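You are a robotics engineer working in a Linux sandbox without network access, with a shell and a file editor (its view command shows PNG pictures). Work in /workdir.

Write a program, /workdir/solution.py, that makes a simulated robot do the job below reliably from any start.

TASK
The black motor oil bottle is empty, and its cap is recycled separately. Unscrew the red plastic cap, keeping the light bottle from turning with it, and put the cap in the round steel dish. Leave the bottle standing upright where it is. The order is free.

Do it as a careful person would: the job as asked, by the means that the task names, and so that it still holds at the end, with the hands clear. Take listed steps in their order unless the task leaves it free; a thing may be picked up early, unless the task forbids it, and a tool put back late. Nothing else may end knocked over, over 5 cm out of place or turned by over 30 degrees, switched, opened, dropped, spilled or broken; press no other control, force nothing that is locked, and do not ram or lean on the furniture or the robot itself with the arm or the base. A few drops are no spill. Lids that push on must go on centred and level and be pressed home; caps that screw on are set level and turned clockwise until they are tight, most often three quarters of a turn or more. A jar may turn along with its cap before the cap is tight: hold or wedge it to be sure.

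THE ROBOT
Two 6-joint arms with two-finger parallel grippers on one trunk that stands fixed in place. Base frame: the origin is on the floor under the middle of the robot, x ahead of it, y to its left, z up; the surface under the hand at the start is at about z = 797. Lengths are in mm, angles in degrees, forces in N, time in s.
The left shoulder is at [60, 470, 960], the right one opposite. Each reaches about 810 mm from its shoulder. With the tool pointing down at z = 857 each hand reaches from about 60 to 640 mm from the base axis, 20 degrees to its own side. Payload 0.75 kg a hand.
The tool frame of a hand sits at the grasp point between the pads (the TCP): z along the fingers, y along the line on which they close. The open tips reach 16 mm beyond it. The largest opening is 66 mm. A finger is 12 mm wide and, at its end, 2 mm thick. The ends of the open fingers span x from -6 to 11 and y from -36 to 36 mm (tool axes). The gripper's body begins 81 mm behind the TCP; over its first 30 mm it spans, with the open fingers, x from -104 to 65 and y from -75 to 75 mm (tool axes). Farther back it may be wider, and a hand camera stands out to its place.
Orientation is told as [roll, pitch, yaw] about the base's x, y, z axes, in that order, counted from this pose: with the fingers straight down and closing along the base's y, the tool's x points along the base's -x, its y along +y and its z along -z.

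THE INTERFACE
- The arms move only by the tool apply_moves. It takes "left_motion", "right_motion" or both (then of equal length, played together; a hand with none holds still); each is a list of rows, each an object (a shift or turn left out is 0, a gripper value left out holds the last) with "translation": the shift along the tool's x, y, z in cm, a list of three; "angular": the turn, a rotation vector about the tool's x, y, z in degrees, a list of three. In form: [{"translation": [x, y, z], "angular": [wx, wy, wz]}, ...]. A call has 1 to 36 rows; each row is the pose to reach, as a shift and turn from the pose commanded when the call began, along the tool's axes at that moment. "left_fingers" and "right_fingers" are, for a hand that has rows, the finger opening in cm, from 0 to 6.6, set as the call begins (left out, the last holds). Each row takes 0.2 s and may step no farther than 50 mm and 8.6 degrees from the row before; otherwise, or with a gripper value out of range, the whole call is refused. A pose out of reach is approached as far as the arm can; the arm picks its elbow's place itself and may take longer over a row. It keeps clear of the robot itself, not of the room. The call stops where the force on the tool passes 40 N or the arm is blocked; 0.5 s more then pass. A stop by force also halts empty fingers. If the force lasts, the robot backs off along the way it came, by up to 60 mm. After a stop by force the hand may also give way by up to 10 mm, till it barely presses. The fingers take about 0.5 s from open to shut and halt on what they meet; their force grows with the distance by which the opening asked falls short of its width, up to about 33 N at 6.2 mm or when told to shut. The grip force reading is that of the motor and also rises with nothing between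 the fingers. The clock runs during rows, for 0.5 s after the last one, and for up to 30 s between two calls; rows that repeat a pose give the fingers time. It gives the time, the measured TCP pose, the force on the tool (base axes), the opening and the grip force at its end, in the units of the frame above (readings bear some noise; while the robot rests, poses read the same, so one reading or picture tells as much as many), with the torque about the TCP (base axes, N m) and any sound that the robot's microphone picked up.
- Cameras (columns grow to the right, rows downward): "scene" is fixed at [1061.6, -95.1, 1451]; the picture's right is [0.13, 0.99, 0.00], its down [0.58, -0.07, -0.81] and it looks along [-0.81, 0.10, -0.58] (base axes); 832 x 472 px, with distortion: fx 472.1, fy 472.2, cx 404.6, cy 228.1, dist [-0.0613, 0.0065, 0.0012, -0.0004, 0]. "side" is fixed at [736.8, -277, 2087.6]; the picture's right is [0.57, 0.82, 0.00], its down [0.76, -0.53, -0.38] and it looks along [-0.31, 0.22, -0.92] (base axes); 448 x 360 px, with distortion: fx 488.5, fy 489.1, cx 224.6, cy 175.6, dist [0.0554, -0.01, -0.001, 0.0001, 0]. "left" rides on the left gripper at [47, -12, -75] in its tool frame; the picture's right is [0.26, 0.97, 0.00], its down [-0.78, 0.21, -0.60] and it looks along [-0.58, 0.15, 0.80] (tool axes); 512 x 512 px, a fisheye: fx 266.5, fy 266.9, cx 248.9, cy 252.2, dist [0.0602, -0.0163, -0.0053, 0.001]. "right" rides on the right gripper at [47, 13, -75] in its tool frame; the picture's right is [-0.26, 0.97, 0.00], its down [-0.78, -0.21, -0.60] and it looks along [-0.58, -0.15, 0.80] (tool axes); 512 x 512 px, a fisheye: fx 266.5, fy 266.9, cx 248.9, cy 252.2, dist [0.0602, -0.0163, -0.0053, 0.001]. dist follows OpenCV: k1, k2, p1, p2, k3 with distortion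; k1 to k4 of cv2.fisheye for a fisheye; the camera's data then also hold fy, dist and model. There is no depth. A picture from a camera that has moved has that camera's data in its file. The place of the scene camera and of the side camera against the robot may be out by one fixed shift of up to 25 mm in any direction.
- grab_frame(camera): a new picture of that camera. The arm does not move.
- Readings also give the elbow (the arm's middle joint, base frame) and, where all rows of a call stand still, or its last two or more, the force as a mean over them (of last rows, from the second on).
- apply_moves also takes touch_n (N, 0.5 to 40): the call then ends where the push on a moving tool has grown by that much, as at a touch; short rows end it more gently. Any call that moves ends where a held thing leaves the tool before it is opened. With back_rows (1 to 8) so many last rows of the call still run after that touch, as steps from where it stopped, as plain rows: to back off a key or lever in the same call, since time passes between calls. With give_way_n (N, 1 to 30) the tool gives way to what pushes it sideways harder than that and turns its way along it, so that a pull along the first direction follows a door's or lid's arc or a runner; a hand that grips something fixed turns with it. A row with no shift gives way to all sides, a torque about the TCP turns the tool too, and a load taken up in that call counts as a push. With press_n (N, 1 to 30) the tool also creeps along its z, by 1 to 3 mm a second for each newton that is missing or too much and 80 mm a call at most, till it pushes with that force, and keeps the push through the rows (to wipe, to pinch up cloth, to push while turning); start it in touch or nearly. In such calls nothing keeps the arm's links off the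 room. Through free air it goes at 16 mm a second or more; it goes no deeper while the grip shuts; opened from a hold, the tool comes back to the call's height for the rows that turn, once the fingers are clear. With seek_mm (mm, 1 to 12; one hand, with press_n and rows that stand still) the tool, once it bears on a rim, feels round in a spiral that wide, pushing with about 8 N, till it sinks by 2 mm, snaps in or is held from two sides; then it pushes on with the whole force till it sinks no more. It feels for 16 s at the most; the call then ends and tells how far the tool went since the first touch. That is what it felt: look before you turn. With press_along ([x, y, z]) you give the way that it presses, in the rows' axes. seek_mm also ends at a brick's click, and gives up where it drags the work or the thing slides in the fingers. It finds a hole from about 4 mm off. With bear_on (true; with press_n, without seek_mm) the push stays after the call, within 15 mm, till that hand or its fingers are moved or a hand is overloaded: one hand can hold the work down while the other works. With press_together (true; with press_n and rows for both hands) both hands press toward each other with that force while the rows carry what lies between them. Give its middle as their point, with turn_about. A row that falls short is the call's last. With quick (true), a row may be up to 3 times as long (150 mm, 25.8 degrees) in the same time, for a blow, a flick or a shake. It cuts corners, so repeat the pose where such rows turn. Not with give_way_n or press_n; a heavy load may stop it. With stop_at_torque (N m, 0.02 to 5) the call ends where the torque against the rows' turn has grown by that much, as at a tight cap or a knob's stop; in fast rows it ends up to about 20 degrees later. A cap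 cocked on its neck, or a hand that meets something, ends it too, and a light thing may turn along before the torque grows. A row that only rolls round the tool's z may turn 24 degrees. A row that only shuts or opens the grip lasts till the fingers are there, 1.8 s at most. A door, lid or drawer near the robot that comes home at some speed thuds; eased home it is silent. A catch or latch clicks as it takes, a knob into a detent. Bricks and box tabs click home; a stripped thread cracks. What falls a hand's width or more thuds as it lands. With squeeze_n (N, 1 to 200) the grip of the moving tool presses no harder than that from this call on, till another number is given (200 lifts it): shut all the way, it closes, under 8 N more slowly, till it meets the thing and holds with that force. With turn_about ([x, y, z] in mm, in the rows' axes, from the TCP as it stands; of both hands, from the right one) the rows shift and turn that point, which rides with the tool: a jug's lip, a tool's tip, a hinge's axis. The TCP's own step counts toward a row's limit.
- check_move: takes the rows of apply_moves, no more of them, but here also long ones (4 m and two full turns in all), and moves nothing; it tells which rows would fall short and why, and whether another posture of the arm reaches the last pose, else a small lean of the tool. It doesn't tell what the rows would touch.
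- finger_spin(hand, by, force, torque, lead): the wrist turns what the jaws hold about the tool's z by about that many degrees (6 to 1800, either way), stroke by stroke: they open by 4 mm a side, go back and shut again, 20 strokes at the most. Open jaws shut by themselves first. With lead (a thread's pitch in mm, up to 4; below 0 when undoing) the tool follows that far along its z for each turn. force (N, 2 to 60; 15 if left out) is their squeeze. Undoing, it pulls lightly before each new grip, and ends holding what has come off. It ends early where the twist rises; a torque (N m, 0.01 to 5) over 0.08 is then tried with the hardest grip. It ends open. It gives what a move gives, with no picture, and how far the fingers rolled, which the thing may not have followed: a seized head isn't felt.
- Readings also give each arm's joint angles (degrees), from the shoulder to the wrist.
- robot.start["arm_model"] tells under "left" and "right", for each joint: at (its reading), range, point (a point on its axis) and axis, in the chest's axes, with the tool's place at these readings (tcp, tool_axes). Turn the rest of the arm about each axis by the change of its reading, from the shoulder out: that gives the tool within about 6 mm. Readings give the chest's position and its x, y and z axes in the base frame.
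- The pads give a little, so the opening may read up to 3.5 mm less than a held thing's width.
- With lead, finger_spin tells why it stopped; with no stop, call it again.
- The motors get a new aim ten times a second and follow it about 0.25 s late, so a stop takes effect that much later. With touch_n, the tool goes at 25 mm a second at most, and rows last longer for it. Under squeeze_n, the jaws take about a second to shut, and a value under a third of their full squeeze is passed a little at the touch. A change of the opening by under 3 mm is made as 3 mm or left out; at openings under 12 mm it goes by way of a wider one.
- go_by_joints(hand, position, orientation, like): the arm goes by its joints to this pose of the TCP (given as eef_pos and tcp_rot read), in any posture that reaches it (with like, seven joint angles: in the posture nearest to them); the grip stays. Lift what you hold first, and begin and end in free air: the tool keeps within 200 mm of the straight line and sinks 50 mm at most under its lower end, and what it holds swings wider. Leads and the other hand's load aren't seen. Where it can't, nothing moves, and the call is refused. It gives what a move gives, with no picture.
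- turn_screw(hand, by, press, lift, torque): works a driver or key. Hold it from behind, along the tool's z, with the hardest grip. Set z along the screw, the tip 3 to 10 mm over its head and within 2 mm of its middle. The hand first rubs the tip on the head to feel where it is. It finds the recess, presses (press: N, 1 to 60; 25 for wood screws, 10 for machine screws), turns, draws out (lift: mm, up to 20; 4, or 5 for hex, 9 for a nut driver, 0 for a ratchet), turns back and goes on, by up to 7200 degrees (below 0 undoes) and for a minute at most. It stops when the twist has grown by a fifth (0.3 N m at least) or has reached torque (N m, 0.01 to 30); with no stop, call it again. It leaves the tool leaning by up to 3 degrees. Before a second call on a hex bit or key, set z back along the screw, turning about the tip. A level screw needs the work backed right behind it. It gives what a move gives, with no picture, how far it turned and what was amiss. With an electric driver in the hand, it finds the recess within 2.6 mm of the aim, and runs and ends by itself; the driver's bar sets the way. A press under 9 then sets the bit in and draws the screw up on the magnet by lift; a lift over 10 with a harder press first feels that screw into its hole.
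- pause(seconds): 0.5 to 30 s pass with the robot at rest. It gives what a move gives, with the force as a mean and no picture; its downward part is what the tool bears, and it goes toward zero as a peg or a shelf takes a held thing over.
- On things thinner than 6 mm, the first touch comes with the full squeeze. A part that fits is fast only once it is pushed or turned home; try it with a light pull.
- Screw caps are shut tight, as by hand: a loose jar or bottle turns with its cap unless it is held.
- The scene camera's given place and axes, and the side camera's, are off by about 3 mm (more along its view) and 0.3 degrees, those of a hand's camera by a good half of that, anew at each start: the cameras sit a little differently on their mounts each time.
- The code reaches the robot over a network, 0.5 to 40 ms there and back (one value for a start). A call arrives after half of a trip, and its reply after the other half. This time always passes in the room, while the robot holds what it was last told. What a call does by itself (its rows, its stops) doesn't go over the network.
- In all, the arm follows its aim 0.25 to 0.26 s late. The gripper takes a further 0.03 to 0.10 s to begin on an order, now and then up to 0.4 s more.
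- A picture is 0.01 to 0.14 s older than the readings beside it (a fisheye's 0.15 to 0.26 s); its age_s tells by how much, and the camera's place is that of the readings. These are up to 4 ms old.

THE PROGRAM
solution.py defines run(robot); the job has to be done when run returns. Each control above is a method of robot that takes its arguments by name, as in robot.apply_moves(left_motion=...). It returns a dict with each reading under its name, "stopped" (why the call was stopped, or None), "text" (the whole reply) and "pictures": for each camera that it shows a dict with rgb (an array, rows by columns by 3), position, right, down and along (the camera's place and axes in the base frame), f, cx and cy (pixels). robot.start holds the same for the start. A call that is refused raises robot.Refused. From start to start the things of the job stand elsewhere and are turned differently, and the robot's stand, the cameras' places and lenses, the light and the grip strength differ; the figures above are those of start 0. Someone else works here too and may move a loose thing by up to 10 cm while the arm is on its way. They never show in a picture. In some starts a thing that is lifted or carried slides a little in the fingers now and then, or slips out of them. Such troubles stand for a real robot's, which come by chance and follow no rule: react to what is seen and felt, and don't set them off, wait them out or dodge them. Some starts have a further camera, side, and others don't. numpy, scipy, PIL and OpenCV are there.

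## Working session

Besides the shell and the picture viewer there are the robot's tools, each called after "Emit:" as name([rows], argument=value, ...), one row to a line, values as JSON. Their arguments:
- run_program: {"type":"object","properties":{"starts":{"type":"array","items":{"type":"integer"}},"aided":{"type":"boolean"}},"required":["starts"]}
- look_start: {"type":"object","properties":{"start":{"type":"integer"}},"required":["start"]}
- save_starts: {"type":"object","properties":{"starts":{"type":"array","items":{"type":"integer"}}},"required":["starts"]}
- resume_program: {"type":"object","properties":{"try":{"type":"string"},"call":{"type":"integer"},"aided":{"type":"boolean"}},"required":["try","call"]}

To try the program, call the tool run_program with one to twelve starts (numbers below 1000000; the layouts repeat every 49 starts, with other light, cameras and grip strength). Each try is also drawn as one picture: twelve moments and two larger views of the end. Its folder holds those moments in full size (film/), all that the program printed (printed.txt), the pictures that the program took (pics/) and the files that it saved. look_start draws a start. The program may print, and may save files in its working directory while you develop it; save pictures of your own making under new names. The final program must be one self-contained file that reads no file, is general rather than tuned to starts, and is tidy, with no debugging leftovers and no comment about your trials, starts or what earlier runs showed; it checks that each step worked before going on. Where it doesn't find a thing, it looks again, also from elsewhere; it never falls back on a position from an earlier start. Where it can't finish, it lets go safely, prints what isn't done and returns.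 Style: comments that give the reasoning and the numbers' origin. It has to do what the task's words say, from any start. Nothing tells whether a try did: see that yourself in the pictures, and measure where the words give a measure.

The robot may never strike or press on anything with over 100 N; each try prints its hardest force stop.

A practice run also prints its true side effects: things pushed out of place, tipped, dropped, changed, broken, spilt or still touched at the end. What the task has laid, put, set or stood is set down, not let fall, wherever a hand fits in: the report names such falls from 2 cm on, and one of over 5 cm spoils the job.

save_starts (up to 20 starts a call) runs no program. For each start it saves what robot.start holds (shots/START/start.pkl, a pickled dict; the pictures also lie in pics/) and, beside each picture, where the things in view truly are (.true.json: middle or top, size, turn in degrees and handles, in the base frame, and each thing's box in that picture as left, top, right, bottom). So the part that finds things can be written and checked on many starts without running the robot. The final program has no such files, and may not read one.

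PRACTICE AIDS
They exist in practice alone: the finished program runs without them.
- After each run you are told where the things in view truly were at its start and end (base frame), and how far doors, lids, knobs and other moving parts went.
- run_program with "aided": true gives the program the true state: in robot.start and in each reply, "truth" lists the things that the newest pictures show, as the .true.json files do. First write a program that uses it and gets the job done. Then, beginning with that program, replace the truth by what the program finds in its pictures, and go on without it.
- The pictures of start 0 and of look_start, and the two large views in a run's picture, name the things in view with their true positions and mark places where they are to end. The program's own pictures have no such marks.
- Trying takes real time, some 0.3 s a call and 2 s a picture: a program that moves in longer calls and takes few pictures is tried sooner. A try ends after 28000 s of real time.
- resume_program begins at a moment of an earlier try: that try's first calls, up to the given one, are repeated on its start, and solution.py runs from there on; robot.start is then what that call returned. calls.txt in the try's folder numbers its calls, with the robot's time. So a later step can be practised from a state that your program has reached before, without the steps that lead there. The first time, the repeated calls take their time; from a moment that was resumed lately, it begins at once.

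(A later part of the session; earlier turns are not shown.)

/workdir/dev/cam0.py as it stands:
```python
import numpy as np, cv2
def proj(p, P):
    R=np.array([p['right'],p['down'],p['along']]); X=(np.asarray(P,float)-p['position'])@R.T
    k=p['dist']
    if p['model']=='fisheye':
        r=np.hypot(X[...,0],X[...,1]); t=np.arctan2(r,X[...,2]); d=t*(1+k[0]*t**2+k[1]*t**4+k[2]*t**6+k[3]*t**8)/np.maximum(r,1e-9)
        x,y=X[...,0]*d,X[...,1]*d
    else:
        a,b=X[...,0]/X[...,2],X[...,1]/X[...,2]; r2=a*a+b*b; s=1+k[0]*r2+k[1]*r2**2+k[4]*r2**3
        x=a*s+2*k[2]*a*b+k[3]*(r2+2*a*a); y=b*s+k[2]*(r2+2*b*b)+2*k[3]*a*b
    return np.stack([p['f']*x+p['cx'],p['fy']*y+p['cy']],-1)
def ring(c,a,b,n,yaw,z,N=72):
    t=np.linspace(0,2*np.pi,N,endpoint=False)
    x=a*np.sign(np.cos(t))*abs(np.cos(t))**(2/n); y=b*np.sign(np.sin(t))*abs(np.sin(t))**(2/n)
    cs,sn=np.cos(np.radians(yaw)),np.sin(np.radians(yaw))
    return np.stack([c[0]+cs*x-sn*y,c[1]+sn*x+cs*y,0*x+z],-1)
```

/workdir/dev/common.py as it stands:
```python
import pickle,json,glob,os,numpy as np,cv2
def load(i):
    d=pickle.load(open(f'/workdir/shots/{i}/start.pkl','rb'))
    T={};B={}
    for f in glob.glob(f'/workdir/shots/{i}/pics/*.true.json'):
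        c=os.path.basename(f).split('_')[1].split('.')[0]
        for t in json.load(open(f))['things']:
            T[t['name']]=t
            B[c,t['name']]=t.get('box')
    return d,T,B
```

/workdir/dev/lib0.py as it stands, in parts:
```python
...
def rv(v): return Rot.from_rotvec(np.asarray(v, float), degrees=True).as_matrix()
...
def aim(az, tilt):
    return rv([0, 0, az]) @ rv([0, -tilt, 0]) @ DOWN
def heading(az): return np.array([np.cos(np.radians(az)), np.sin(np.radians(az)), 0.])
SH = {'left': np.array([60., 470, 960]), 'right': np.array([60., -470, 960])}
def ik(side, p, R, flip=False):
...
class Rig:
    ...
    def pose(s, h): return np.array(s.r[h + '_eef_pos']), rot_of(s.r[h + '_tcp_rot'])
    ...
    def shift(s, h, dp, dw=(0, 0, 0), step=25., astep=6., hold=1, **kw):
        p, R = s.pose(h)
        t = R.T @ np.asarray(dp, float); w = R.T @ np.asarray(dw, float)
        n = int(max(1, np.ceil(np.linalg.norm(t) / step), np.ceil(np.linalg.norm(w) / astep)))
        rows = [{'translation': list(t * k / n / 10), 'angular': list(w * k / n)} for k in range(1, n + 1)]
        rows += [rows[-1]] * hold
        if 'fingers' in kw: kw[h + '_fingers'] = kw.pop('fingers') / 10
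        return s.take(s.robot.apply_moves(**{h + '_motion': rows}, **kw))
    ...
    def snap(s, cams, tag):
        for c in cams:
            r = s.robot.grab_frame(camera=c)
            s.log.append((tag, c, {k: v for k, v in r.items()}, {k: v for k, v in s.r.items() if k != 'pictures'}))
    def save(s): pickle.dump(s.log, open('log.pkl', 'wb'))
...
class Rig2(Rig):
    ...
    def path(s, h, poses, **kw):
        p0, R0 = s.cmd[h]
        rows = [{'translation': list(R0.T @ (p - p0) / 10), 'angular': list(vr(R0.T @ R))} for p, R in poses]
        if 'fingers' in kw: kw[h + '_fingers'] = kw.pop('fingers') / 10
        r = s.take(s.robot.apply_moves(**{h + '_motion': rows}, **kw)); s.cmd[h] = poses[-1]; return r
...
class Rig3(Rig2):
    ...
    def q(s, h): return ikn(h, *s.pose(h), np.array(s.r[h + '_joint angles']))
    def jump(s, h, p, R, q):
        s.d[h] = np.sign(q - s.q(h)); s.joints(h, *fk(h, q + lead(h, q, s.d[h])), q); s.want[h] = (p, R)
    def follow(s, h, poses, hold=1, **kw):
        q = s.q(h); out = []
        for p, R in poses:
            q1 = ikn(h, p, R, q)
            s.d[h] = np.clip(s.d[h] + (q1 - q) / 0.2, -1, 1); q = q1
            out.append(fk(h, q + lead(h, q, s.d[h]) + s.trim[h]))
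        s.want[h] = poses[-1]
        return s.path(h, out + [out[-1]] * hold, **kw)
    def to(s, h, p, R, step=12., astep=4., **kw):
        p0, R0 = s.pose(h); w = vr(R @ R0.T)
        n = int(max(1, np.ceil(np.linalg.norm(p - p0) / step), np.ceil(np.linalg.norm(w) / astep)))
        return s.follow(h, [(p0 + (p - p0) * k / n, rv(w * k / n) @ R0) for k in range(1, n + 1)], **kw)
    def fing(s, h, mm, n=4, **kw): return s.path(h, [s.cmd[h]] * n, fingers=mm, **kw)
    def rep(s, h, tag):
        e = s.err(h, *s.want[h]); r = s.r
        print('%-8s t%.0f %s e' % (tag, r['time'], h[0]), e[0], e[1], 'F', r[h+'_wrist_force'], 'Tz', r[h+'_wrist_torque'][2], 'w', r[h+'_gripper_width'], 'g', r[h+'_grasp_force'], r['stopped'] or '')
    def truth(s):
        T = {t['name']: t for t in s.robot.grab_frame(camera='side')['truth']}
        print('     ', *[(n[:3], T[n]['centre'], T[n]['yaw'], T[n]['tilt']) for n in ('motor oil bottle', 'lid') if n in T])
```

Emit:
run_program(starts=[0], aided=true)

```text
start 0: the program ran to its end; ended at 156 s after 127 calls; force stops 0; side effects: oil/cap on the floor; oil is still touched; picture: runs/006_start0/film.png
truly, at the start (base frame, mm): motor oil bottle middle [384.0, 64.0, 908.0], turned 136.0 degrees; lid middle [384.0, 64.0, 1012.0], turned 136.0 degrees; steel parts dish middle [578.0, -24.0, 818.0], turned -167.0 degrees
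truly, at the end (base frame, mm): motor oil bottle middle [382.0, 55.0, 911.0], turned 136.0 degrees; steel parts dish middle [578.0, -24.0, 818.0], turned -167.0 degrees; sponge middle [610.0, 130.0, 813.0]; nail brush middle [760.0, 140.0, 814.0], turned 10.0 degrees
.8 -2.3  1.8] [-0.1 -0.  -0.4] F [-5.6, -13.9, -0.1] Tz 0.01 w 30.1 g 33.2 
turned   t117 r e [-11.2   7.2   1.9] [0.4 0.7 0.1] F [-18.6, -10.0, 0.3] Tz -0.55 w 24.4 g 32.7 
         t117 l e [-2.6 -7.8  1.7] [ 0.6 -1.2 -1.5] F [-0.2, -5.8, 1.7] Tz 0.1 w 55.7 g 32.5 
      ('mot', [380.0, 53.0, 911.0], 136.0, 6) ('lid', [2104.0, 1283.0, 20.0], 9.0, 90)
back     t122 r e [-1.2 -0.2  0.8] [ 0.   0.1 -0.1] F [-7.8, -22.1, -4.1] Tz 0.22 w 65.9 g 0.1 
      ('mot', [382.0, 55.0, 911.0], 137.0, 5) ('lid', [2104.0, 1283.0, 20.0], 9.0, 90)
set      t123 r e [-1.1  0.   1.3] [ 0.1  0.  -0.2] F [-7.6, -20.5, -4.9] Tz 0.23 w 65.9 g 0.1 
shut     t125 r e [ 2.  -1.3  1.3] [-0.  -0.1 -0.4] F [-6.6, -19.2, 0.3] Tz 0.08 w 29.6 g 33.1 
turned   t128 r e [-11.    7.8   2.1] [0.7 0.8 0.3] F [-17.5, -9.9, -5.0] Tz -0.5 w 23.8 g 33.0 
         t128 l e [-2.4 -7.8  2.3] [ 0.4 -1.1 -1.3] F [0.1, -6.1, 1.5] Tz 0.03 w 55.7 g 33.0 
      ('mot', [380.0, 53.0, 912.0], 135.0, 7) ('lid', [2104.0, 1283.0, 20.0], 9.0, 90)
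back     t133 r e [-0.1 -0.3  1.2] [ 0.3 -0.1  0.2] F [-8.0, -22.1, -4.9] Tz 0.21 w 66.0 g 0.2 
      ('mot', [382.0, 55.0, 911.0], 136.0, 6) ('lid', [2104.0, 1283.0, 20.0], 9.0, 90)
set      t134 r e [ 0.  -0.2  1.4] [ 0.3 -0.1  0.1] F [-6.2, -16.5, -2.9] Tz 0.13 w 66.0 g 0.1 
shut     t136 r e [ 1.5 -2.   2. ] [-0.2 -0.2 -0.3] F [-7.4, -20.6, -0.2] Tz 0.35 w 29.8 g 33.3 
turned   t140 r e [-10.6   7.    2.8] [0.5 0.3 1. ] F [-17.8, -10.4, -4.5] Tz -0.41 w 23.4 g 32.8 
         t140 l e [-2.2 -7.7  2.3] [ 0.4 -1.2 -1.4] F [1.3, -6.2, 2.6] Tz 0.0 w 55.7 g 33.2 
      ('mot', [380.0, 53.0, 912.0], 135.0, 7) ('lid', [2104.0, 1283.0, 20.0], 9.0, 90)
back     t145 r e [-0.7 -0.3  1. ] [ 0.2  0.1 -0.1] F [-3.5, -9.0, -0.4] Tz 0.04 w 65.3 g 0.2 
      ('mot', [382.0, 55.0, 912.0], 136.0, 6) ('lid', [2104.0, 1283.0, 20.0], 9.0, 90)
set      t146 r e [-0.7 -0.1  1.1] [ 0.2  0.1 -0.1] F [-6.3, -16.3, -3.0] Tz 0.12 w 65.3 g 0.0 
shut     t148 r e [ 2.2 -1.7  0.9] [ 0.1  0.  -0.4] F [-0.5, -5.4, 1.0] Tz -0.13 w 29.8 g 33.3 
turned   t151 r e [-10.7   7.6   1.4] [0.1 0.9 0.3] F [-15.7, -8.2, -0.1] Tz -0.51 w 24.0 g 33.2 
         t151 l e [-2.1 -7.6  2.1] [ 0.4 -1.2 -1.4] F [1.2, -5.4, 2.3] Tz -0.01 w 55.7 g 33.4 
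      ('mot', [380.0, 53.0, 912.0], 135.0, 7) ('lid', [2104.0, 1283.0, 20.0], 9.0, 90)
back     t156 r e [-0.7  0.2  0.9] [ 0.1  0.1 -0.2] F [-5.6, -14.9, -2.6] Tz 0.12 w 65.6 g 0.1 
      ('mot', [382.0, 55.0, 911.0], 136.0, 6) ('lid', [2104.0, 1283.0, 20.0], 9.0, 90)
```

```bash
cd /workdir; head -58 runs/006_start0/printed.txt | cut -c1-150; cat > dev/mont.py <<'E'
import sys,pickle,numpy as np,cv2
L=pickle.load(open(sys.argv[1]+'/log.pkl','rb'))
o=[]
for k in map(int,sys.argv[3:]):
    tag,c,r,st=L[k]; p=r['pictures'][c]; im=(255*(p['rgb'][...,::-1]/255.)**0.7).astype(np.uint8).copy()
    im=cv2.resize(im,(400,400),interpolation=cv2.INTER_AREA)
    cv2.putText(im,f'{k} {tag} {c}',(5,390),0,.6,(0,255,255),1); o.append(im)
n=int(sys.argv[2])
while len(o)%n:o.append(o[0]*0)
cv2.imwrite('dev/v.png',np.vstack([np.hstack(o[i:i+n]) for i in range(0,len(o),n)]))
E
python3 dev/mont.py runs/006_start0 4 2 3 5 6 7 8 13 14 15 16 17 18
```

```text
high     t5 l e [ 0.4  0.3 -0.8] [ 0.2  0.4 -0.1] F [3.6, -1.4, 7.0] Tz -0.17 w 66.0 g 0.1 
pre      t7 l e [-0.3  1.1 -1.2] [ 0.4  0.2 -0. ] F [2.2, -2.6, 7.6] Tz 0.0 w 66.0 g 0.1 
pre      t8 l e [-0.8  0.9 -1.5] [0.3 0.2 0.1] F [-1.5, 3.3, 7.2] Tz -0.05 w 66.0 g 0.1 
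near     t9 l e [ 1.3  0.3 -1.1] [ 0.1  0.1 -0. ] F [-6.9, 7.9, 4.5] Tz 0.15 w 66.0 g 0.1 
in       t12 l e [-0.4 -0.6 -0.8] [0.1 0.2 0.1] F [-8.6, 8.9, 5.1] Tz 0.14 w 66.0 g 0.0 
      ('mot', [384.0, 64.0, 908.0], 136.0, 0) ('lid', [384.0, 64.0, 1012.0], 136.0, 0)
shut     t14 l e [ 0.  -1.5 -1.2] [0.1 0.3 0. ] F [-4.1, 6.0, 1.8] Tz 0.04 w 54.8 g 33.2 
      ('mot', [383.0, 61.0, 909.0], 137.0, 1) ('lid', [382.0, 60.0, 1013.0], 137.0, 1)
pre      t17 r e [-0.3  0.1 -3.7] [-0.1  0.2  0. ] F [2.9, 6.7, 6.0] Tz -0.21 w 66.0 g 0.1 
in       t20 r e [-0.7  0.1  0.8] [ 0.1  0.1 -0.1] F [-8.2, -20.4, -3.2] Tz -0.24 w 66.0 g 0.1 
set      t21 r e [-0.4  1.2  1. ] [0.4 0.1 0.1] F [1.0, 4.5, 4.9] Tz -0.22 w 66.0 g 0.1 
shut     t23 r e [1.5 0.4 0.9] [ 0.3  0.1 -0.1] F [0.9, 3.4, 6.3] Tz -0.37 w 37.4 g 33.3 
turned   t26 r e [-1.9  0.   0. ] [-0.   0.1  0.1] F [-17.1, -17.6, -5.5] Tz -0.25 w 37.4 g 32.2 
         t26 l e [ 1.6 -1.3 -1. ] [0.2 0.4 0.1] F [-1.3, 1.2, 3.0] Tz 0.0 w 54.7 g 33.2 
      ('mot', [384.0, 61.0, 909.0], 137.0, 1) ('lid', [383.0, 60.0, 1014.0], -152.0, 1)
back     t31 r e [-1.1  0.2  1.1] [0.1 0.1 0.2] F [-7.7, -21.8, -4.7] Tz 0.22 w 66.0 g 0.0 
      ('mot', [384.0, 61.0, 909.0], 137.0, 1) ('lid', [383.0, 60.0, 1014.0], -150.0, 1)
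set      t32 r e [-1.   0.3  1.1] [0.1 0.1 0.1] F [-7.7, -20.1, -4.4] Tz 0.21 w 66.0 g 0.0 
shut     t34 r e [ 0.4 -0.3  1.3] [ 0.1 -0.1  0. ] F [-5.2, -14.0, -0.4] Tz 0.2 w 37.7 g 33.4 
turned   t38 r e [-1.3 -0.2  0.2] [-0.2 -0.  -0.2] F [-16.3, -18.0, 0.2] Tz -0.24 w 37.7 g 33.3 
         t38 l e [ 2.2 -1.1 -1.1] [-0.   0.6  0.4] F [0.5, 1.1, 1.5] Tz 0.12 w 54.7 g 32.7 
      ('mot', [385.0, 61.0, 909.0], 137.0, 1) ('lid', [384.0, 61.0, 1014.0], -80.0, 1)
back     t43 r e [-0.4  0.2  0.7] [ 0.1  0.1 -0. ] F [-6.5, -19.1, -4.6] Tz 0.17 w 65.8 g 0.1 
      ('mot', [385.0, 61.0, 909.0], 137.0, 1) ('lid', [383.0, 61.0, 1014.0], -80.0, 1)
set      t44 r e [0.1 0.4 1.1] [ 0.3  0.  -0.2] F [-0.8, -0.7, 4.0] Tz -0.18 w 65.8 g 0.1 
shut     t46 r e [ 0.9 -0.3  1.4] [ 0.1 -0.2 -0.2] F [-4.2, -11.5, 0.6] Tz 0.13 w 37.4 g 33.0 
turned   t49 r e [-1.3 -0.2  0.1] [-0.1 -0.   0. ] F [-17.8, -18.0, -5.5] Tz -0.3 w 37.4 g 33.2 
         t49 l e [ 2.1 -1.3 -1.1] [-0.   0.5  0.3] F [0.5, 0.9, 3.2] Tz 0.01 w 54.7 g 32.8 
      ('mot', [385.0, 61.0, 909.0], 137.0, 1) ('lid', [383.0, 61.0, 1015.0], -10.0, 1)
back     t54 r e [-0.4 -0.5  1.2] [0.2 0.2 0. ] F [-7.4, -20.9, -3.3] Tz 0.25 w 65.5 g 0.0 
      ('mot', [384.0, 61.0, 909.0], 137.0, 1) ('lid', [383.0, 61.0, 1015.0], -10.0, 1)
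set      t55 r e [-0.4 -0.3  1.3] [0.3 0.1 0. ] F [-6.6, -18.5, -4.0] Tz 0.2 w 65.5 g 0.1 
shut     t57 r e [ 0.4 -0.2  1.1] [ 0.   0.1 -0.3] F [-7.2, -22.6, 0.3] Tz 0.28 w 37.6 g 33.3 
turned   t60 r e [-0.9 -0.5  0.5] [-0.2  0.1  0.1] F [-17.2, -18.3, -1.0] Tz -0.22 w 37.4 g 32.6 
         t60 l e [ 2.1 -1.4 -1. ] [-0.1  0.5  0.3] F [0.3, 1.5, 2.3] Tz 0.05 w 54.7 g 32.3 
      ('mot', [385.0, 61.0, 909.0], 137.0, 1) ('lid', [383.0, 61.0, 1017.0], 60.0, 1)
back     t65 r e [-0.8 -0.3  1. ] [ 0.4 -0.2 -0.2] F [-4.2, -12.7, -1.6] Tz 0.16 w 65.5 g 0.0 
      ('mot', [384.0, 61.0, 909.0], 137.0, 1) ('lid', [382.0, 61.0, 1016.0], 55.0, 1)
set      t66 r e [-1.5 -0.9  0. ] [ 0.1  0.3 -0.1] F [-8.5, -21.8, -4.9] Tz 0.19 w 65.5 g 0.1 
shut     t68 r e [-1.2 -0.7  0.1] [ 0.   0.2 -0.1] F [-4.7, -14.7, 0.3] Tz 0.17 w 37.6 g 32.9 
turned   t72 r e [-0.1 -0.9  0.3] [-0.1 -0.1 -0.2] F [-15.1, -17.0, -3.7] Tz -0.22 w 37.4 g 33.0 
         t72 l e [ 2.6 -0.9 -1.2] [0.1 0.5 0.3] F [-0.3, 1.1, 0.3] Tz 0.17 w 54.7 g 32.6 
      ('mot', [385.0, 61.0, 909.0], 137.0, 1) ('lid', [385.0, 62.0, 1019.0], 125.0, 2)
back     t77 r e [0.  0.1 1.1] [ 0.2  0.2 -0.2] F [-8.4, -21.1, -4.1] Tz 0.2 w 65.5 g 0.0 
      ('mot', [385.0, 61.0, 909.0], 137.0, 1) ('lid', [1534.0, 1427.0, 20.0], -13.0, 90)
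set      t78 r e [-0.5  0.2  1.1] [-0.1 -0.  -0. ] F [-0.5, -1.2, 3.4] Tz -0.14 w 65.5 g 0.0 
shut     t80 r e [0.5 0.  1.3] [-0.  -0.2 -0.1] F [-0.4, -0.6, 4.4] Tz -0.11 w 32.3 g 33.3 
turned   t83 r e [-6.2  4.8  2.4] [ 0.5  0.9 -0.2] F [-16.2, -11.0, -3.8] Tz -0.56 w 26.6 g 28.5 
         t83 l e [-1.9 -5.8  1. ] [ 0.5 -0.8 -1. ] F [-0.4, -3.5, 3.1] Tz 0.03 w 55.8 g 32.7 
      ('mot', [381.0, 55.0, 911.0], 136.0, 4) ('lid', [2104.0, 1283.0, 20.0], 9.0, 90)
back     t88 r e [ 0.1 -0.1  0.4] [ 0.3 -0.1 -0.1] F [-8.9, -21.2, -3.5] Tz 0.19 w 65.8 g 0.1 
      ('mot', [383.0, 57.0, 911.0], 137.0, 3) ('lid', [2104.0, 1283.0, 20.0], 9.0, 90)
set      t89 r e [ 0.6 -0.6  0.1] [-0.1 -0.  -0.3] F [-8.3, -21.9, -3.9] Tz 0.22 w 65.8 g 0.0 
shut     t91 r e [ 2.  -1.7 -0.1] [-0.1 -0.  -0.4] F [-3.1, -7.9, 0.8] Tz -0.24 w 31.2 g 33.0 
turned   t94 r e [-8.5  6.1  0.4] [ 0.1  0.9 -0. ] F [-17.7, -10.7, -4.9] Tz -0.55 w 25.2 g 27.3 
         t94 l e [-3.  -7.7  1.7] [ 0.3 -0.9 -1.4] F [0.1, -5.4, 1.8] Tz 0.03 w 55.7 g 32.7 
      ('mot', [379.0, 53.0, 911.0], 136.0, 5) ('lid', [2104.0, 1283.0, 20.0], 9.0, 90)
back     t99 r e [-0.3 -0.4  1.2] [ 0.2 -0.1  0.1] F [-6.7, -21.3, -3.5] Tz 0.25 w 65.9 g 0.0 
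```

View /workdir/dev/v.png

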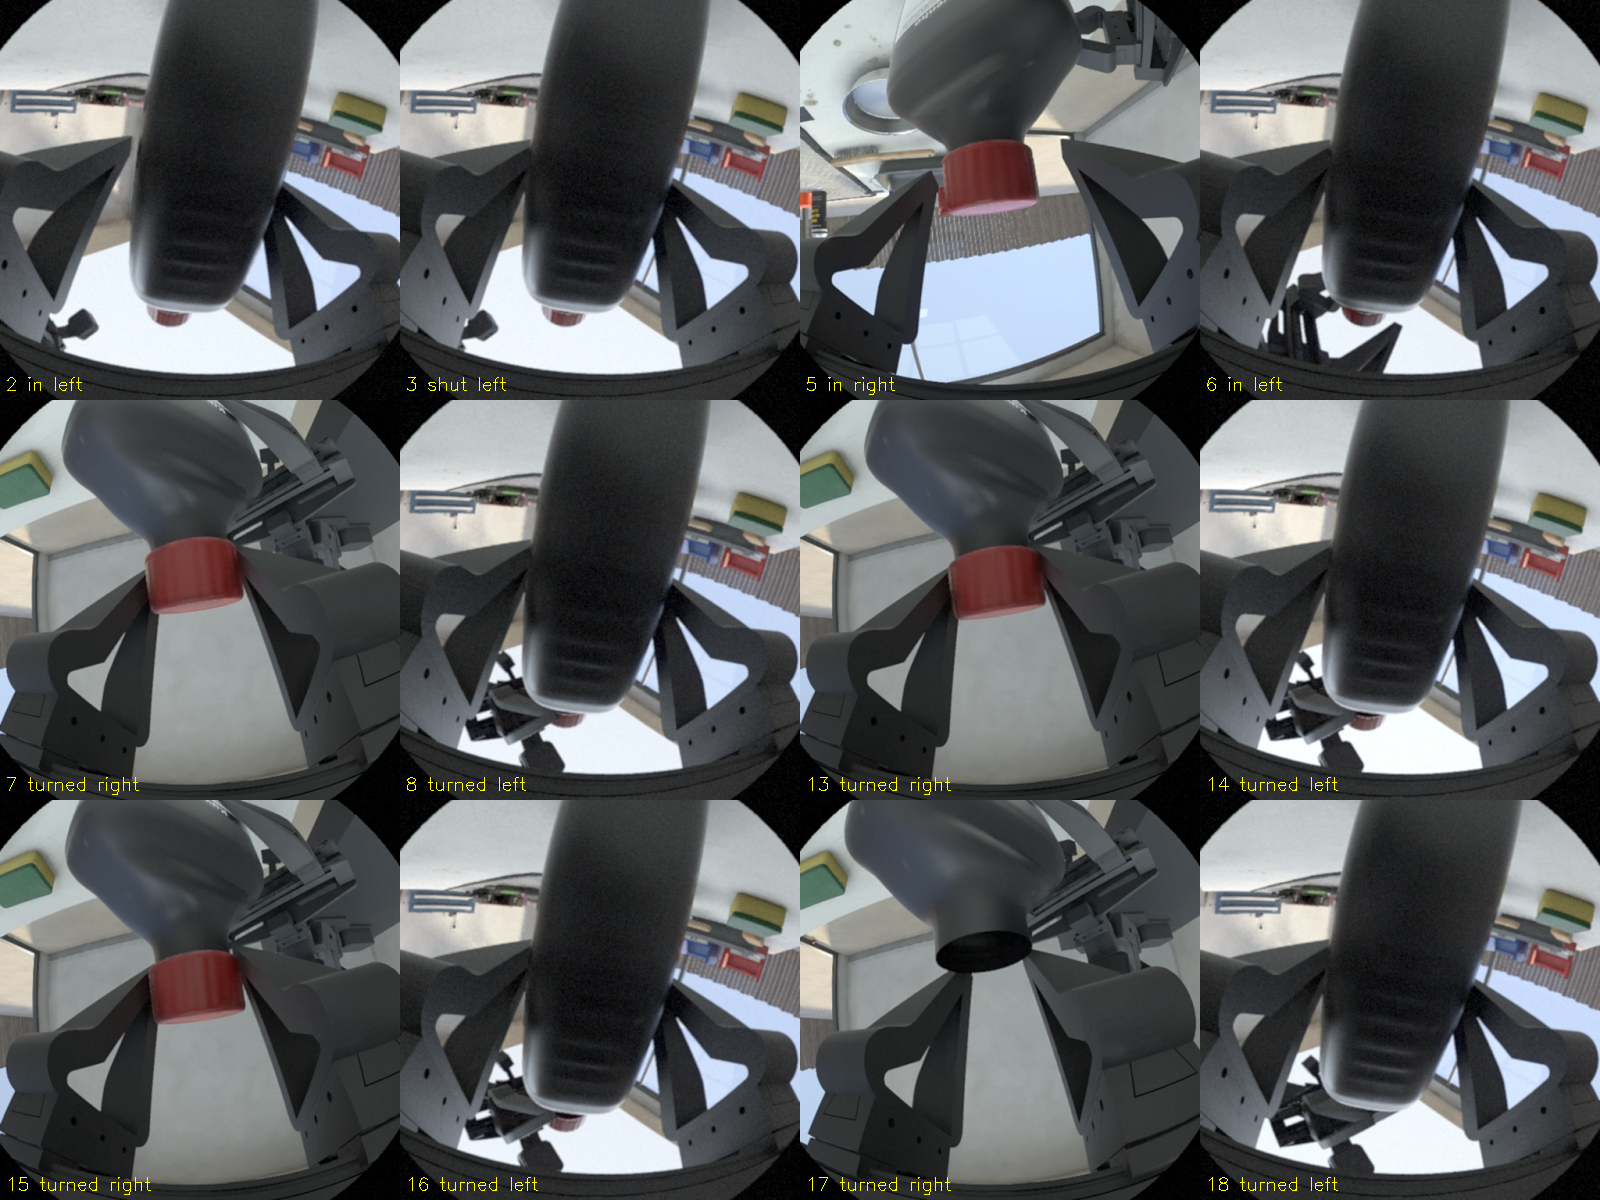

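```bash
cd /workdir; sed -n 44,66p runs/006_start0/calls.txt | tr '\n' ';'; cat > dev/e5.py <<'E'
def run(robot):
    g = Rig3(robot)
    T = {t['name']: t for t in robot.start['truth']}
    c = np.array(T['lid']['centre']); yaw = T['motor oil bottle']['yaw']
    v = c - SH['left']; a0 = np.degrees(np.arctan2(v[1], v[0]))
    az = a0 + (yaw - a0 + 90) % 180 - 90
    R = aim(az, 75); grip = np.array([c[0], c[1], 905.]) - 28 * heading(az)
    p = grip - 90 * R[:, 2]
    g.shift('left', [0, 150, 0])
    g.jump('left', p + [0, 0, 60], R, ik('left', p + [0, 0, 60], R, True))
    g.to('left', p, R); g.to('left', grip - 55 * R[:, 2], R)
    g.to('left', grip, R, step=6)
    g.fing('left', 0, 8, squeeze_n=30); g.rep('left', 'shut'); g.truth()
    v = c - SH['right']; a1 = np.degrees(np.arctan2(v[1], v[0]))
    tilt = 45; half = 35
    R1 = aim(a1 - half, tilt); p1 = c - 70 * R1[:, 2]
    g.jump('right', p1 + [0, 0, 30], R1, ik('right', p1 + [0, 0, 30], R1))
    g.to('right', p1, R1); g.to('right', c, R1, step=8)
    def pull(R2):
        z0 = [g.pose(h)[0] for h in SH]
        for up in (5, 10, 15):
            g.to('right', c + [0, 0, up], R2, step=3); print('   pull', up, [g.pose(h)[0] - z for h, z in zip(SH, z0)], g.r['left_wrist_force'], g.r['right_wrist_force'], g.r['right_gripper_width']); g.truth()
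        g.snap(['right'], 'pulled')
        if g.pose('right')[0][2] - z0[1][2] > 11: return True
        g.to('right', c, R2, step=5); g.truth()
    for k in range(7):
        g.fing('right', 0, 6, squeeze_n=30); g.rep('right', 'shut')
        if k < 3:
            g.follow('right', [(c, aim(a1 + a, tilt)) for a in np.linspace(-half, half, 15)[1:]]); g.rep('right', 'turned'); g.truth()
        else:
            for a in np.linspace(-half, half, 8)[1:]:
                g.to('right', c, aim(a1 + a, tilt)); g.rep('right', 'turn'); g.truth()
        if k in (0, 3, 4, 5, 6) and pull(aim(a1 + half, tilt)): break
        g.fing('right', 66, 3); g.truth()
        g.follow('right', [(c, aim(a1 - a, tilt)) for a in np.linspace(-half, half, 15)[1:]])
    g.to('right', c + [0, 0, 50], aim(a1 + half, tilt)); g.rep('right', 'off'); g.truth(); g.snap(['right', 'left'], 'off')
    g.save()
E
cat dev/lib0.py dev/e5.py > solution.py
```

```text
44 50.4 s apply_moves;45 53.9 s apply_moves;46 53.9 s grab_frame;47 54.8 s apply_moves;48 56.7 s apply_moves;49 60.3 s apply_moves;50 60.3 s grab_frame;51 60.3 s grab_frame;52 60.3 s grab_frame;53 61.6 s apply_moves;54 65.3 s apply_moves;55 65.3 s grab_frame;56 66.3 s apply_moves;57 68.2 s apply_moves;58 71.7 s apply_moves;59 71.7 s grab_frame;60 71.7 s grab_frame;61 71.8 s grab_frame;62 73.1 s apply_moves;63 76.6 s apply_moves;64 76.6 s grab_frame;65 77.5 s apply_moves;66 79.5 s apply_moves;
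```

Emit:
run_program(starts=[0], aided=true)

```text
start 0: the program ran to its end; ended at 72 s after 63 calls; force stops 0; side effects: oil is still touched; oil/cap is still touched; picture: runs/007_start0/film.png
truly, at the start (base frame, mm): motor oil bottle middle [384.0, 64.0, 908.0], turned 136.0 degrees; lid middle [384.0, 64.0, 1012.0], turned 136.0 degrees; steel parts dish middle [578.0, -24.0, 818.0], turned -167.0 degrees
truly, at the end (base frame, mm): motor oil bottle middle [386.0, 62.0, 909.0], turned 136.0 degrees; lid middle [386.0, 63.0, 1067.0], turned 56.0 degrees; steel parts dish middle [578.0, -24.0, 818.0], turned -167.0 degrees; sponge middle [610.0, 130.0, 813.0]; nail brush middle [760.0, 140.0, 814.0], turned 10.0 degrees
, 1014.0], -84.0, 1)
shut     t47 r e [-0.8 -0.8  1.4] [0.4 0.2 0.1] F [-4.7, -14.8, 0.0] Tz 0.13 w 38.2 g 33.1 
turned   t50 r e [ 0.6 -2.   0.5] [-0.1  0.5 -0.7] F [-16.4, -18.0, 0.1] Tz -0.28 w 38.3 g 33.0 
      ('mot', [386.0, 62.0, 909.0], 136.0, 1) ('lid', [385.0, 63.0, 1015.0], -14.0, 1)
      ('mot', [386.0, 62.0, 909.0], 136.0, 1) ('lid', [385.0, 63.0, 1015.0], -14.0, 1)
shut     t58 r e [ 0.  -0.4  0.7] [ 0.   0.1 -0.1] F [-5.8, -17.6, 0.3] Tz 0.21 w 38.2 g 32.6 
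turn     t59 r e [0.4 0.  0.4] [ 0.1 -0.1 -0.2] F [9.1, 23.1, 2.6] Tz -0.24 w 38.2 g 32.5 
      ('mot', [386.0, 62.0, 909.0], 137.0, 1) ('lid', [385.0, 63.0, 1015.0], -4.0, 1)
turn     t60 r e [0.5 0.  0.1] [-0. -0.  0.] F [7.8, 20.2, 2.2] Tz -0.22 w 38.2 g 33.2 
      ('mot', [387.0, 62.0, 909.0], 137.0, 1) ('lid', [386.0, 63.0, 1015.0], 6.0, 0)
turn     t62 r e [ 0.7 -0.2 -0.1] [ 0.1 -0.1 -0.3] F [10.4, 20.0, 2.2] Tz -0.11 w 38.2 g 32.9 
      ('mot', [387.0, 63.0, 909.0], 137.0, 1) ('lid', [386.0, 63.0, 1016.0], 15.0, 1)
turn     t63 r e [ 0.1 -1.3 -0.2] [-0.1 -0.  -0.4] F [-1.8, -2.0, -1.9] Tz -0.09 w 38.2 g 33.1 
      ('mot', [386.0, 62.0, 909.0], 137.0, 1) ('lid', [385.0, 63.0, 1016.0], 25.0, 1)
turn     t64 r e [-0.2 -2.3 -0.3] [-0.1 -0.1 -0.3] F [-6.7, -10.1, 0.9] Tz -0.12 w 38.2 g 33.1 
      ('mot', [386.0, 62.0, 909.0], 136.0, 1) ('lid', [385.0, 62.0, 1016.0], 36.0, 1)
turn     t66 r e [ 0.3 -2.2 -0.5] [-0.2  0.  -0.2] F [-11.7, -13.4, 0.0] Tz -0.22 w 38.2 g 33.5 
      ('mot', [386.0, 62.0, 909.0], 136.0, 1) ('lid', [385.0, 62.0, 1016.0], 46.0, 1)
turn     t67 r e [ 0.  -1.8  0.6] [-0.3 -0.1  0.2] F [-15.8, -17.4, -4.6] Tz -0.18 w 38.2 g 33.4 
      ('mot', [386.0, 62.0, 909.0], 136.0, 1) ('lid', [384.0, 63.0, 1017.0], 56.0, 1)
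   pull 5 [array([-0.1,  0. ,  0. ]), array([1. , 0.5, 4.8])] [0.4, 0.6, 2.3] [-10.7, -13.6, -2.4] 38.2
      ('mot', [386.0, 62.0, 909.0], 136.0, 1) ('lid', [385.0, 63.0, 1022.0], 56.0, 1)
   pull 10 [array([-0.1,  0. ,  0. ]), array([1. , 0.6, 7.5])] [0.2, 0.4, 3.2] [-13.0, -16.1, -5.4] 38.2
      ('mot', [386.0, 62.0, 909.0], 136.0, 1) ('lid', [385.0, 63.0, 1025.0], 56.0, 1)
   pull 15 [array([ 0. ,  0. , -0.1]), array([ 1. ,  1.5, 15.9])] [1.0, 0.1, 2.8] [-13.5, -15.4, -6.3] 38.2
      ('mot', [386.0, 62.0, 909.0], 136.0, 1) ('lid', [386.0, 64.0, 1033.0], 56.0, 1)
off      t72 r e [ 1.1 -0.5 -0.1] [-0.3 -0.2 -0.2] F [-17.0, -20.1, -9.2] Tz -0.11 w 38.2 g 32.7 
      ('mot', [386.0, 62.0, 909.0], 136.0, 1) ('lid', [386.0, 63.0, 1067.0], 56.0, 1)
```

```bash
cd /workdir; head -20 runs/007_start0/printed.txt | cut -c1-170; python3 dev/mont.py runs/007_start0 4 0 1 2 3
```

```text
shut     t13 l e [ 0.3  0.9 -0.9] [ 0.2  0.2 -0.1] F [-5.4, 5.9, 2.0] Tz 0.16 w 54.8 g 32.5 
      ('mot', [384.0, 63.0, 909.0], 137.0, 0) ('lid', [384.0, 62.0, 1013.0], 137.0, 0)
shut     t21 r e [2.3 1.8 0.6] [ 0.1  0.1 -0.1] F [-7.8, -20.4, 0.2] Tz 0.27 w 37.8 g 33.1 
turned   t24 r e [-0.7  0.7 -0.3] [-0.   0.1 -0.2] F [-15.5, -16.2, 0.0] Tz -0.24 w 37.8 g 33.4 
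      ('mot', [385.0, 62.0, 909.0], 136.0, 1) ('lid', [384.0, 63.0, 1014.0], -154.0, 1)
   pull 5 [array([-1.1, -0.8,  0.8]), array([-1. , -0.4,  0.8])] [-2.2, 2.8, 4.3] [-8.9, -7.0, -1.8] 37.8
      ('mot', [384.0, 61.0, 910.0], 136.0, 1) ('lid', [383.0, 62.0, 1014.0], -153.0, 1)
   pull 10 [array([-0.6, -2.1,  2.8]), array([-0.9, -1.5,  3.1])] [-0.6, -0.6, 4.6] [-8.8, -6.0, -16.1] 37.8
      ('mot', [385.0, 60.0, 912.0], 136.0, 1) ('lid', [383.0, 61.0, 1017.0], -153.0, 1)
   pull 15 [array([-0.5, -3.6,  6.7]), array([-1.1, -3. ,  6.8])] [-1.9, 0.4, 7.2] [-11.9, -10.9, -19.5] 37.8
      ('mot', [385.0, 59.0, 916.0], 136.0, 1) ('lid', [383.0, 59.0, 1020.0], -153.0, 1)
      ('mot', [386.0, 61.0, 911.0], 137.0, 1) ('lid', [385.0, 60.0, 1016.0], -154.0, 1)
      ('mot', [386.0, 61.0, 910.0], 137.0, 0) ('lid', [385.0, 60.0, 1015.0], -154.0, 0)
shut     t37 r e [ 0.1 -0.4  0.2] [-0.   0.  -0.2] F [-3.7, -11.6, 0.2] Tz 0.08 w 37.6 g 33.6 
turned   t40 r e [ 0.4 -1.2 -1.1] [-0.3  0.1 -0.4] F [-12.7, -14.6, -0.8] Tz -0.29 w 37.6 g 33.1 
      ('mot', [386.0, 62.0, 909.0], 136.0, 1) ('lid', [385.0, 63.0, 1015.0], -84.0, 1)
      ('mot', [386.0, 62.0, 909.0], 136.0, 1) ('lid', [385.0, 62.0, 1014.0], -84.0, 1)
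shut     t47 r e [-0.8 -0.8  1.4] [0.4 0.2 0.1] F [-4.7, -14.8, 0.0] Tz 0.13 w 38.2 g 33.1 
turned   t50 r e [ 0.6 -2.   0.5] [-0.1  0.5 -0.7] F [-16.4, -18.0, 0.1] Tz -0.28 w 38.3 g 33.0 
      ('mot', [386.0, 62.0, 909.0], 136.0, 1) ('lid', [385.0, 63.0, 1015.0], -14.0, 1)
```

View /workdir/dev/v.png

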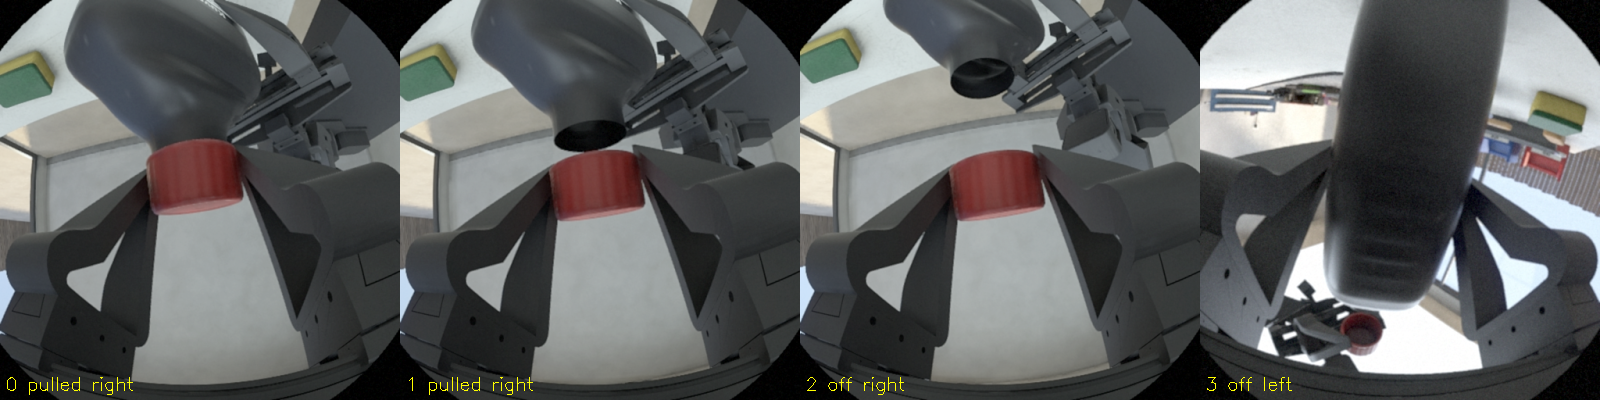

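```bash
cd /workdir; cat > dev/fitfr4.py <<'E'
import sys; sys.path.insert(0,'dev')
from common import *; from lib0 import *
np.set_printoptions(precision=3)
for f in sorted(glob.glob('runs/005_*/fr.pkl')):
    D=pickle.load(open(f,'rb'))
    bad={i//6 for i,d in enumerate(D) if d[6]}
    D=[d for i,d in enumerate(D) if i//6 not in bad and np.abs(d[2]-d[3]).max()<5]
    for h in ('left','right'):
        rows=[]
        for d in D:
            if d[0]!=h: continue
            p,R=d[4]; q=ik(h,p,R); s=-1 if h=='left' else 1
            A=rv([0,0,s*q[0]]); el=SH[h]+305.9*(A@rv([0,q[1]+11.31,0]))[:,2]
            F=np.array(d[5]); t2=np.cross(p-SH[h],F)@A[:,1]/1000; t4=np.cross(p-el,F)@A[:,1]/1000
            up=np.sin(np.radians(q[1]+11.31)); fo=np.sin(np.radians(q[1]+q[3])); L=(305.9*up+210*fo+60*R[:,2]@A[:,0])/400
            rows.append([*(d[2]-q)[[1,3]],t2,t4,L,fo])
        r=np.array(rows); one=r[:,0]*0+1
        for y,X in ((r[:,0],np.c_[r[:,2],r[:,4],one]),(r[:,1],np.c_[r[:,3],r[:,5],one])):
            c=np.linalg.lstsq(X,y,rcond=None)[0]; print(h,c,'res %.2f'%(y-X@c).std(),end=' | ')
        print()
E
python3 dev/fitfr4.py
cat >> dev/cam0.py <<'E'
def rays(p, uv):
    uv=np.asarray(uv,float).reshape(-1,1,2); K=np.array([[p['f'],0,p['cx']],[0,p['fy'],p['cy']],[0,0,1]])
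    n=(cv2.fisheye.undistortPoints(uv,K,np.array(p['dist'])) if p['model']=='fisheye' else cv2.undistortPoints(uv,K,np.array(p['dist'])))[:,0]
    d=np.c_[n,np.ones(len(n))]@np.array([p['right'],p['down'],p['along']]); return d/np.linalg.norm(d,axis=1)[:,None]
E
cat > dev/plat.py <<'E'
import sys; sys.path.insert(0,'dev')
from common import *; from cam0 import *
np.set_printoptions(precision=1,suppress=True)
def tri(obs):
    A=0;b=0
    for i,uv in obs:
        p=load(i)[0]['pictures']['scene']; d=rays(p,np.array(uv)*1.3)[0]; M=np.eye(3)-np.outer(d,d); A=A+M;b=b+M@p['position']
    return np.linalg.solve(A,b)
print('left front top', tri([(0,(492,151)),(13,(1225-640,257)),(14,(1895-1280,214)),(5,(1841-1280,580-363))]))
print('right front top', tri([(0,(95,181)),(12,(113,203)),(14,(1453-1280,141)),(13,(845-640,100))]))
print('column foot', tri([(0,(292,108)),(14,(1668-1280,112)),(16,(1222-640,588-363)),(21,(450,1240-1089))]))
E
python3 dev/plat.py
cat > dev/err0.py <<'E'
import sys; sys.path.insert(0,'dev')
from common import *; from cam0 import *
np.set_printoptions(precision=0,suppress=True)
for i in range(36):
    d,T,B=load(i); s=''
    for c in ('scene','side','left','right'):
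        p=d['pictures'][c]; b=B.get((c,'lid'))
        if b is None: s+=f' {c} -'; continue
        r=rays(p,[(b[0]+b[2])/2,(b[1]+b[3])/2])[0]; P=p['position']+r*(1012-p['position'][2])/r[2]
        s+=f" {c} {(P-T['lid']['centre'])[:2]}"
    if i<14: print(i,s, d['pictures']['side']['position'], d['pictures']['left']['f'], d['pictures']['left']['cx'])
E
python3 dev/err0.py
```

```text
left [-0.273 -0.793 -0.337] res 0.80 | left [-0.114 -0.896  0.466] res 0.19 | 
right [-0.324 -1.     0.003] res 0.61 | right [-0.111  0.66  -1.062] res 0.27 | 
left [-0.331 -1.082  0.003] res 0.69 | left [-0.086 -1.093  0.713] res 0.30 | 
right [-0.278 -1.692  0.496] res 0.72 | right [-0.104 -1.169  0.737] res 0.36 | 
left [-0.244 -1.254  0.016] res 0.76 | left [-0.071  0.677 -0.943] res 0.41 | 
right [-0.316 -0.979 -0.149] res 0.60 | right [-0.091 -0.524  0.174] res 0.28 | 
left front top [139.7 598.5 851. ]
right front top [ 154.7 -613.2  835. ]
column foot [-197.8   -3.5  852.3]
0  scene [-31.   2.] side [-12.  -6.] left [2. 7.] right - [ 737. -277. 2088.] 266.5 248.9
1  scene [-19.   6.] side [-9. -4.] left [-13. -11.] right [-4. 15.] [ 442.  -26. 1891.] 266.5 248.9
2  scene [-11.   9.] side [1. 9.] left [ 3. -7.] right [34. 29.] [ 538.  181. 1798.] 266.5 248.9
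3  scene [-17.  -3.] side [-9. -5.] left - right - [ 298.  -32. 1838.] 266.5 248.9
4  scene [-13. -11.] side [-7. -4.] left - right [-22.  -4.] [ 589. -225. 1840.] 266.5 248.9
5  scene [-10. -11.] side [-5. -2.] left [-14. -15.] right [ -2. -20.] [ 495. -275. 1810.] 266.5 248.9
6  scene [ 5. -1.] side [-7.  1.] left [ -9. -13.] right - [ 484. -208. 1862.] 266.5 248.9
7  scene [-17.  15.] side [-10.  -3.] left - right - [ 544.  126. 1829.] 266.5 248.9
8  scene [-21.   4.] side [-6. -3.] left [-19.  -4.] right [-23.  10.] [ 438.  112. 1838.] 266.5 248.9
9  scene [-11. -13.] side [-5. -9.] left [-0. -9.] right [-14. -16.] [ 585.   35. 1870.] 266.5 248.9
10  scene [-24.   8.] side [-11.   3.] left [10.  9.] right - [ 734.  200. 2184.] 266.5 248.9
11  scene [-8. -0.] side [-7.  9.] left [3. 5.] right [-2.  4.] [ 661. -174. 1793.] 266.5 248.9
12  scene [-15.  -5.] side [-7. -0.] left [-11. -10.] right - [ 462. -176. 2204.] 266.5 248.9
13  scene [-18.  -5.] side [-5.  2.] left [-14.   0.] right [ 5. -9.] [ 138.  260. 1835.] 266.5 248.9
```

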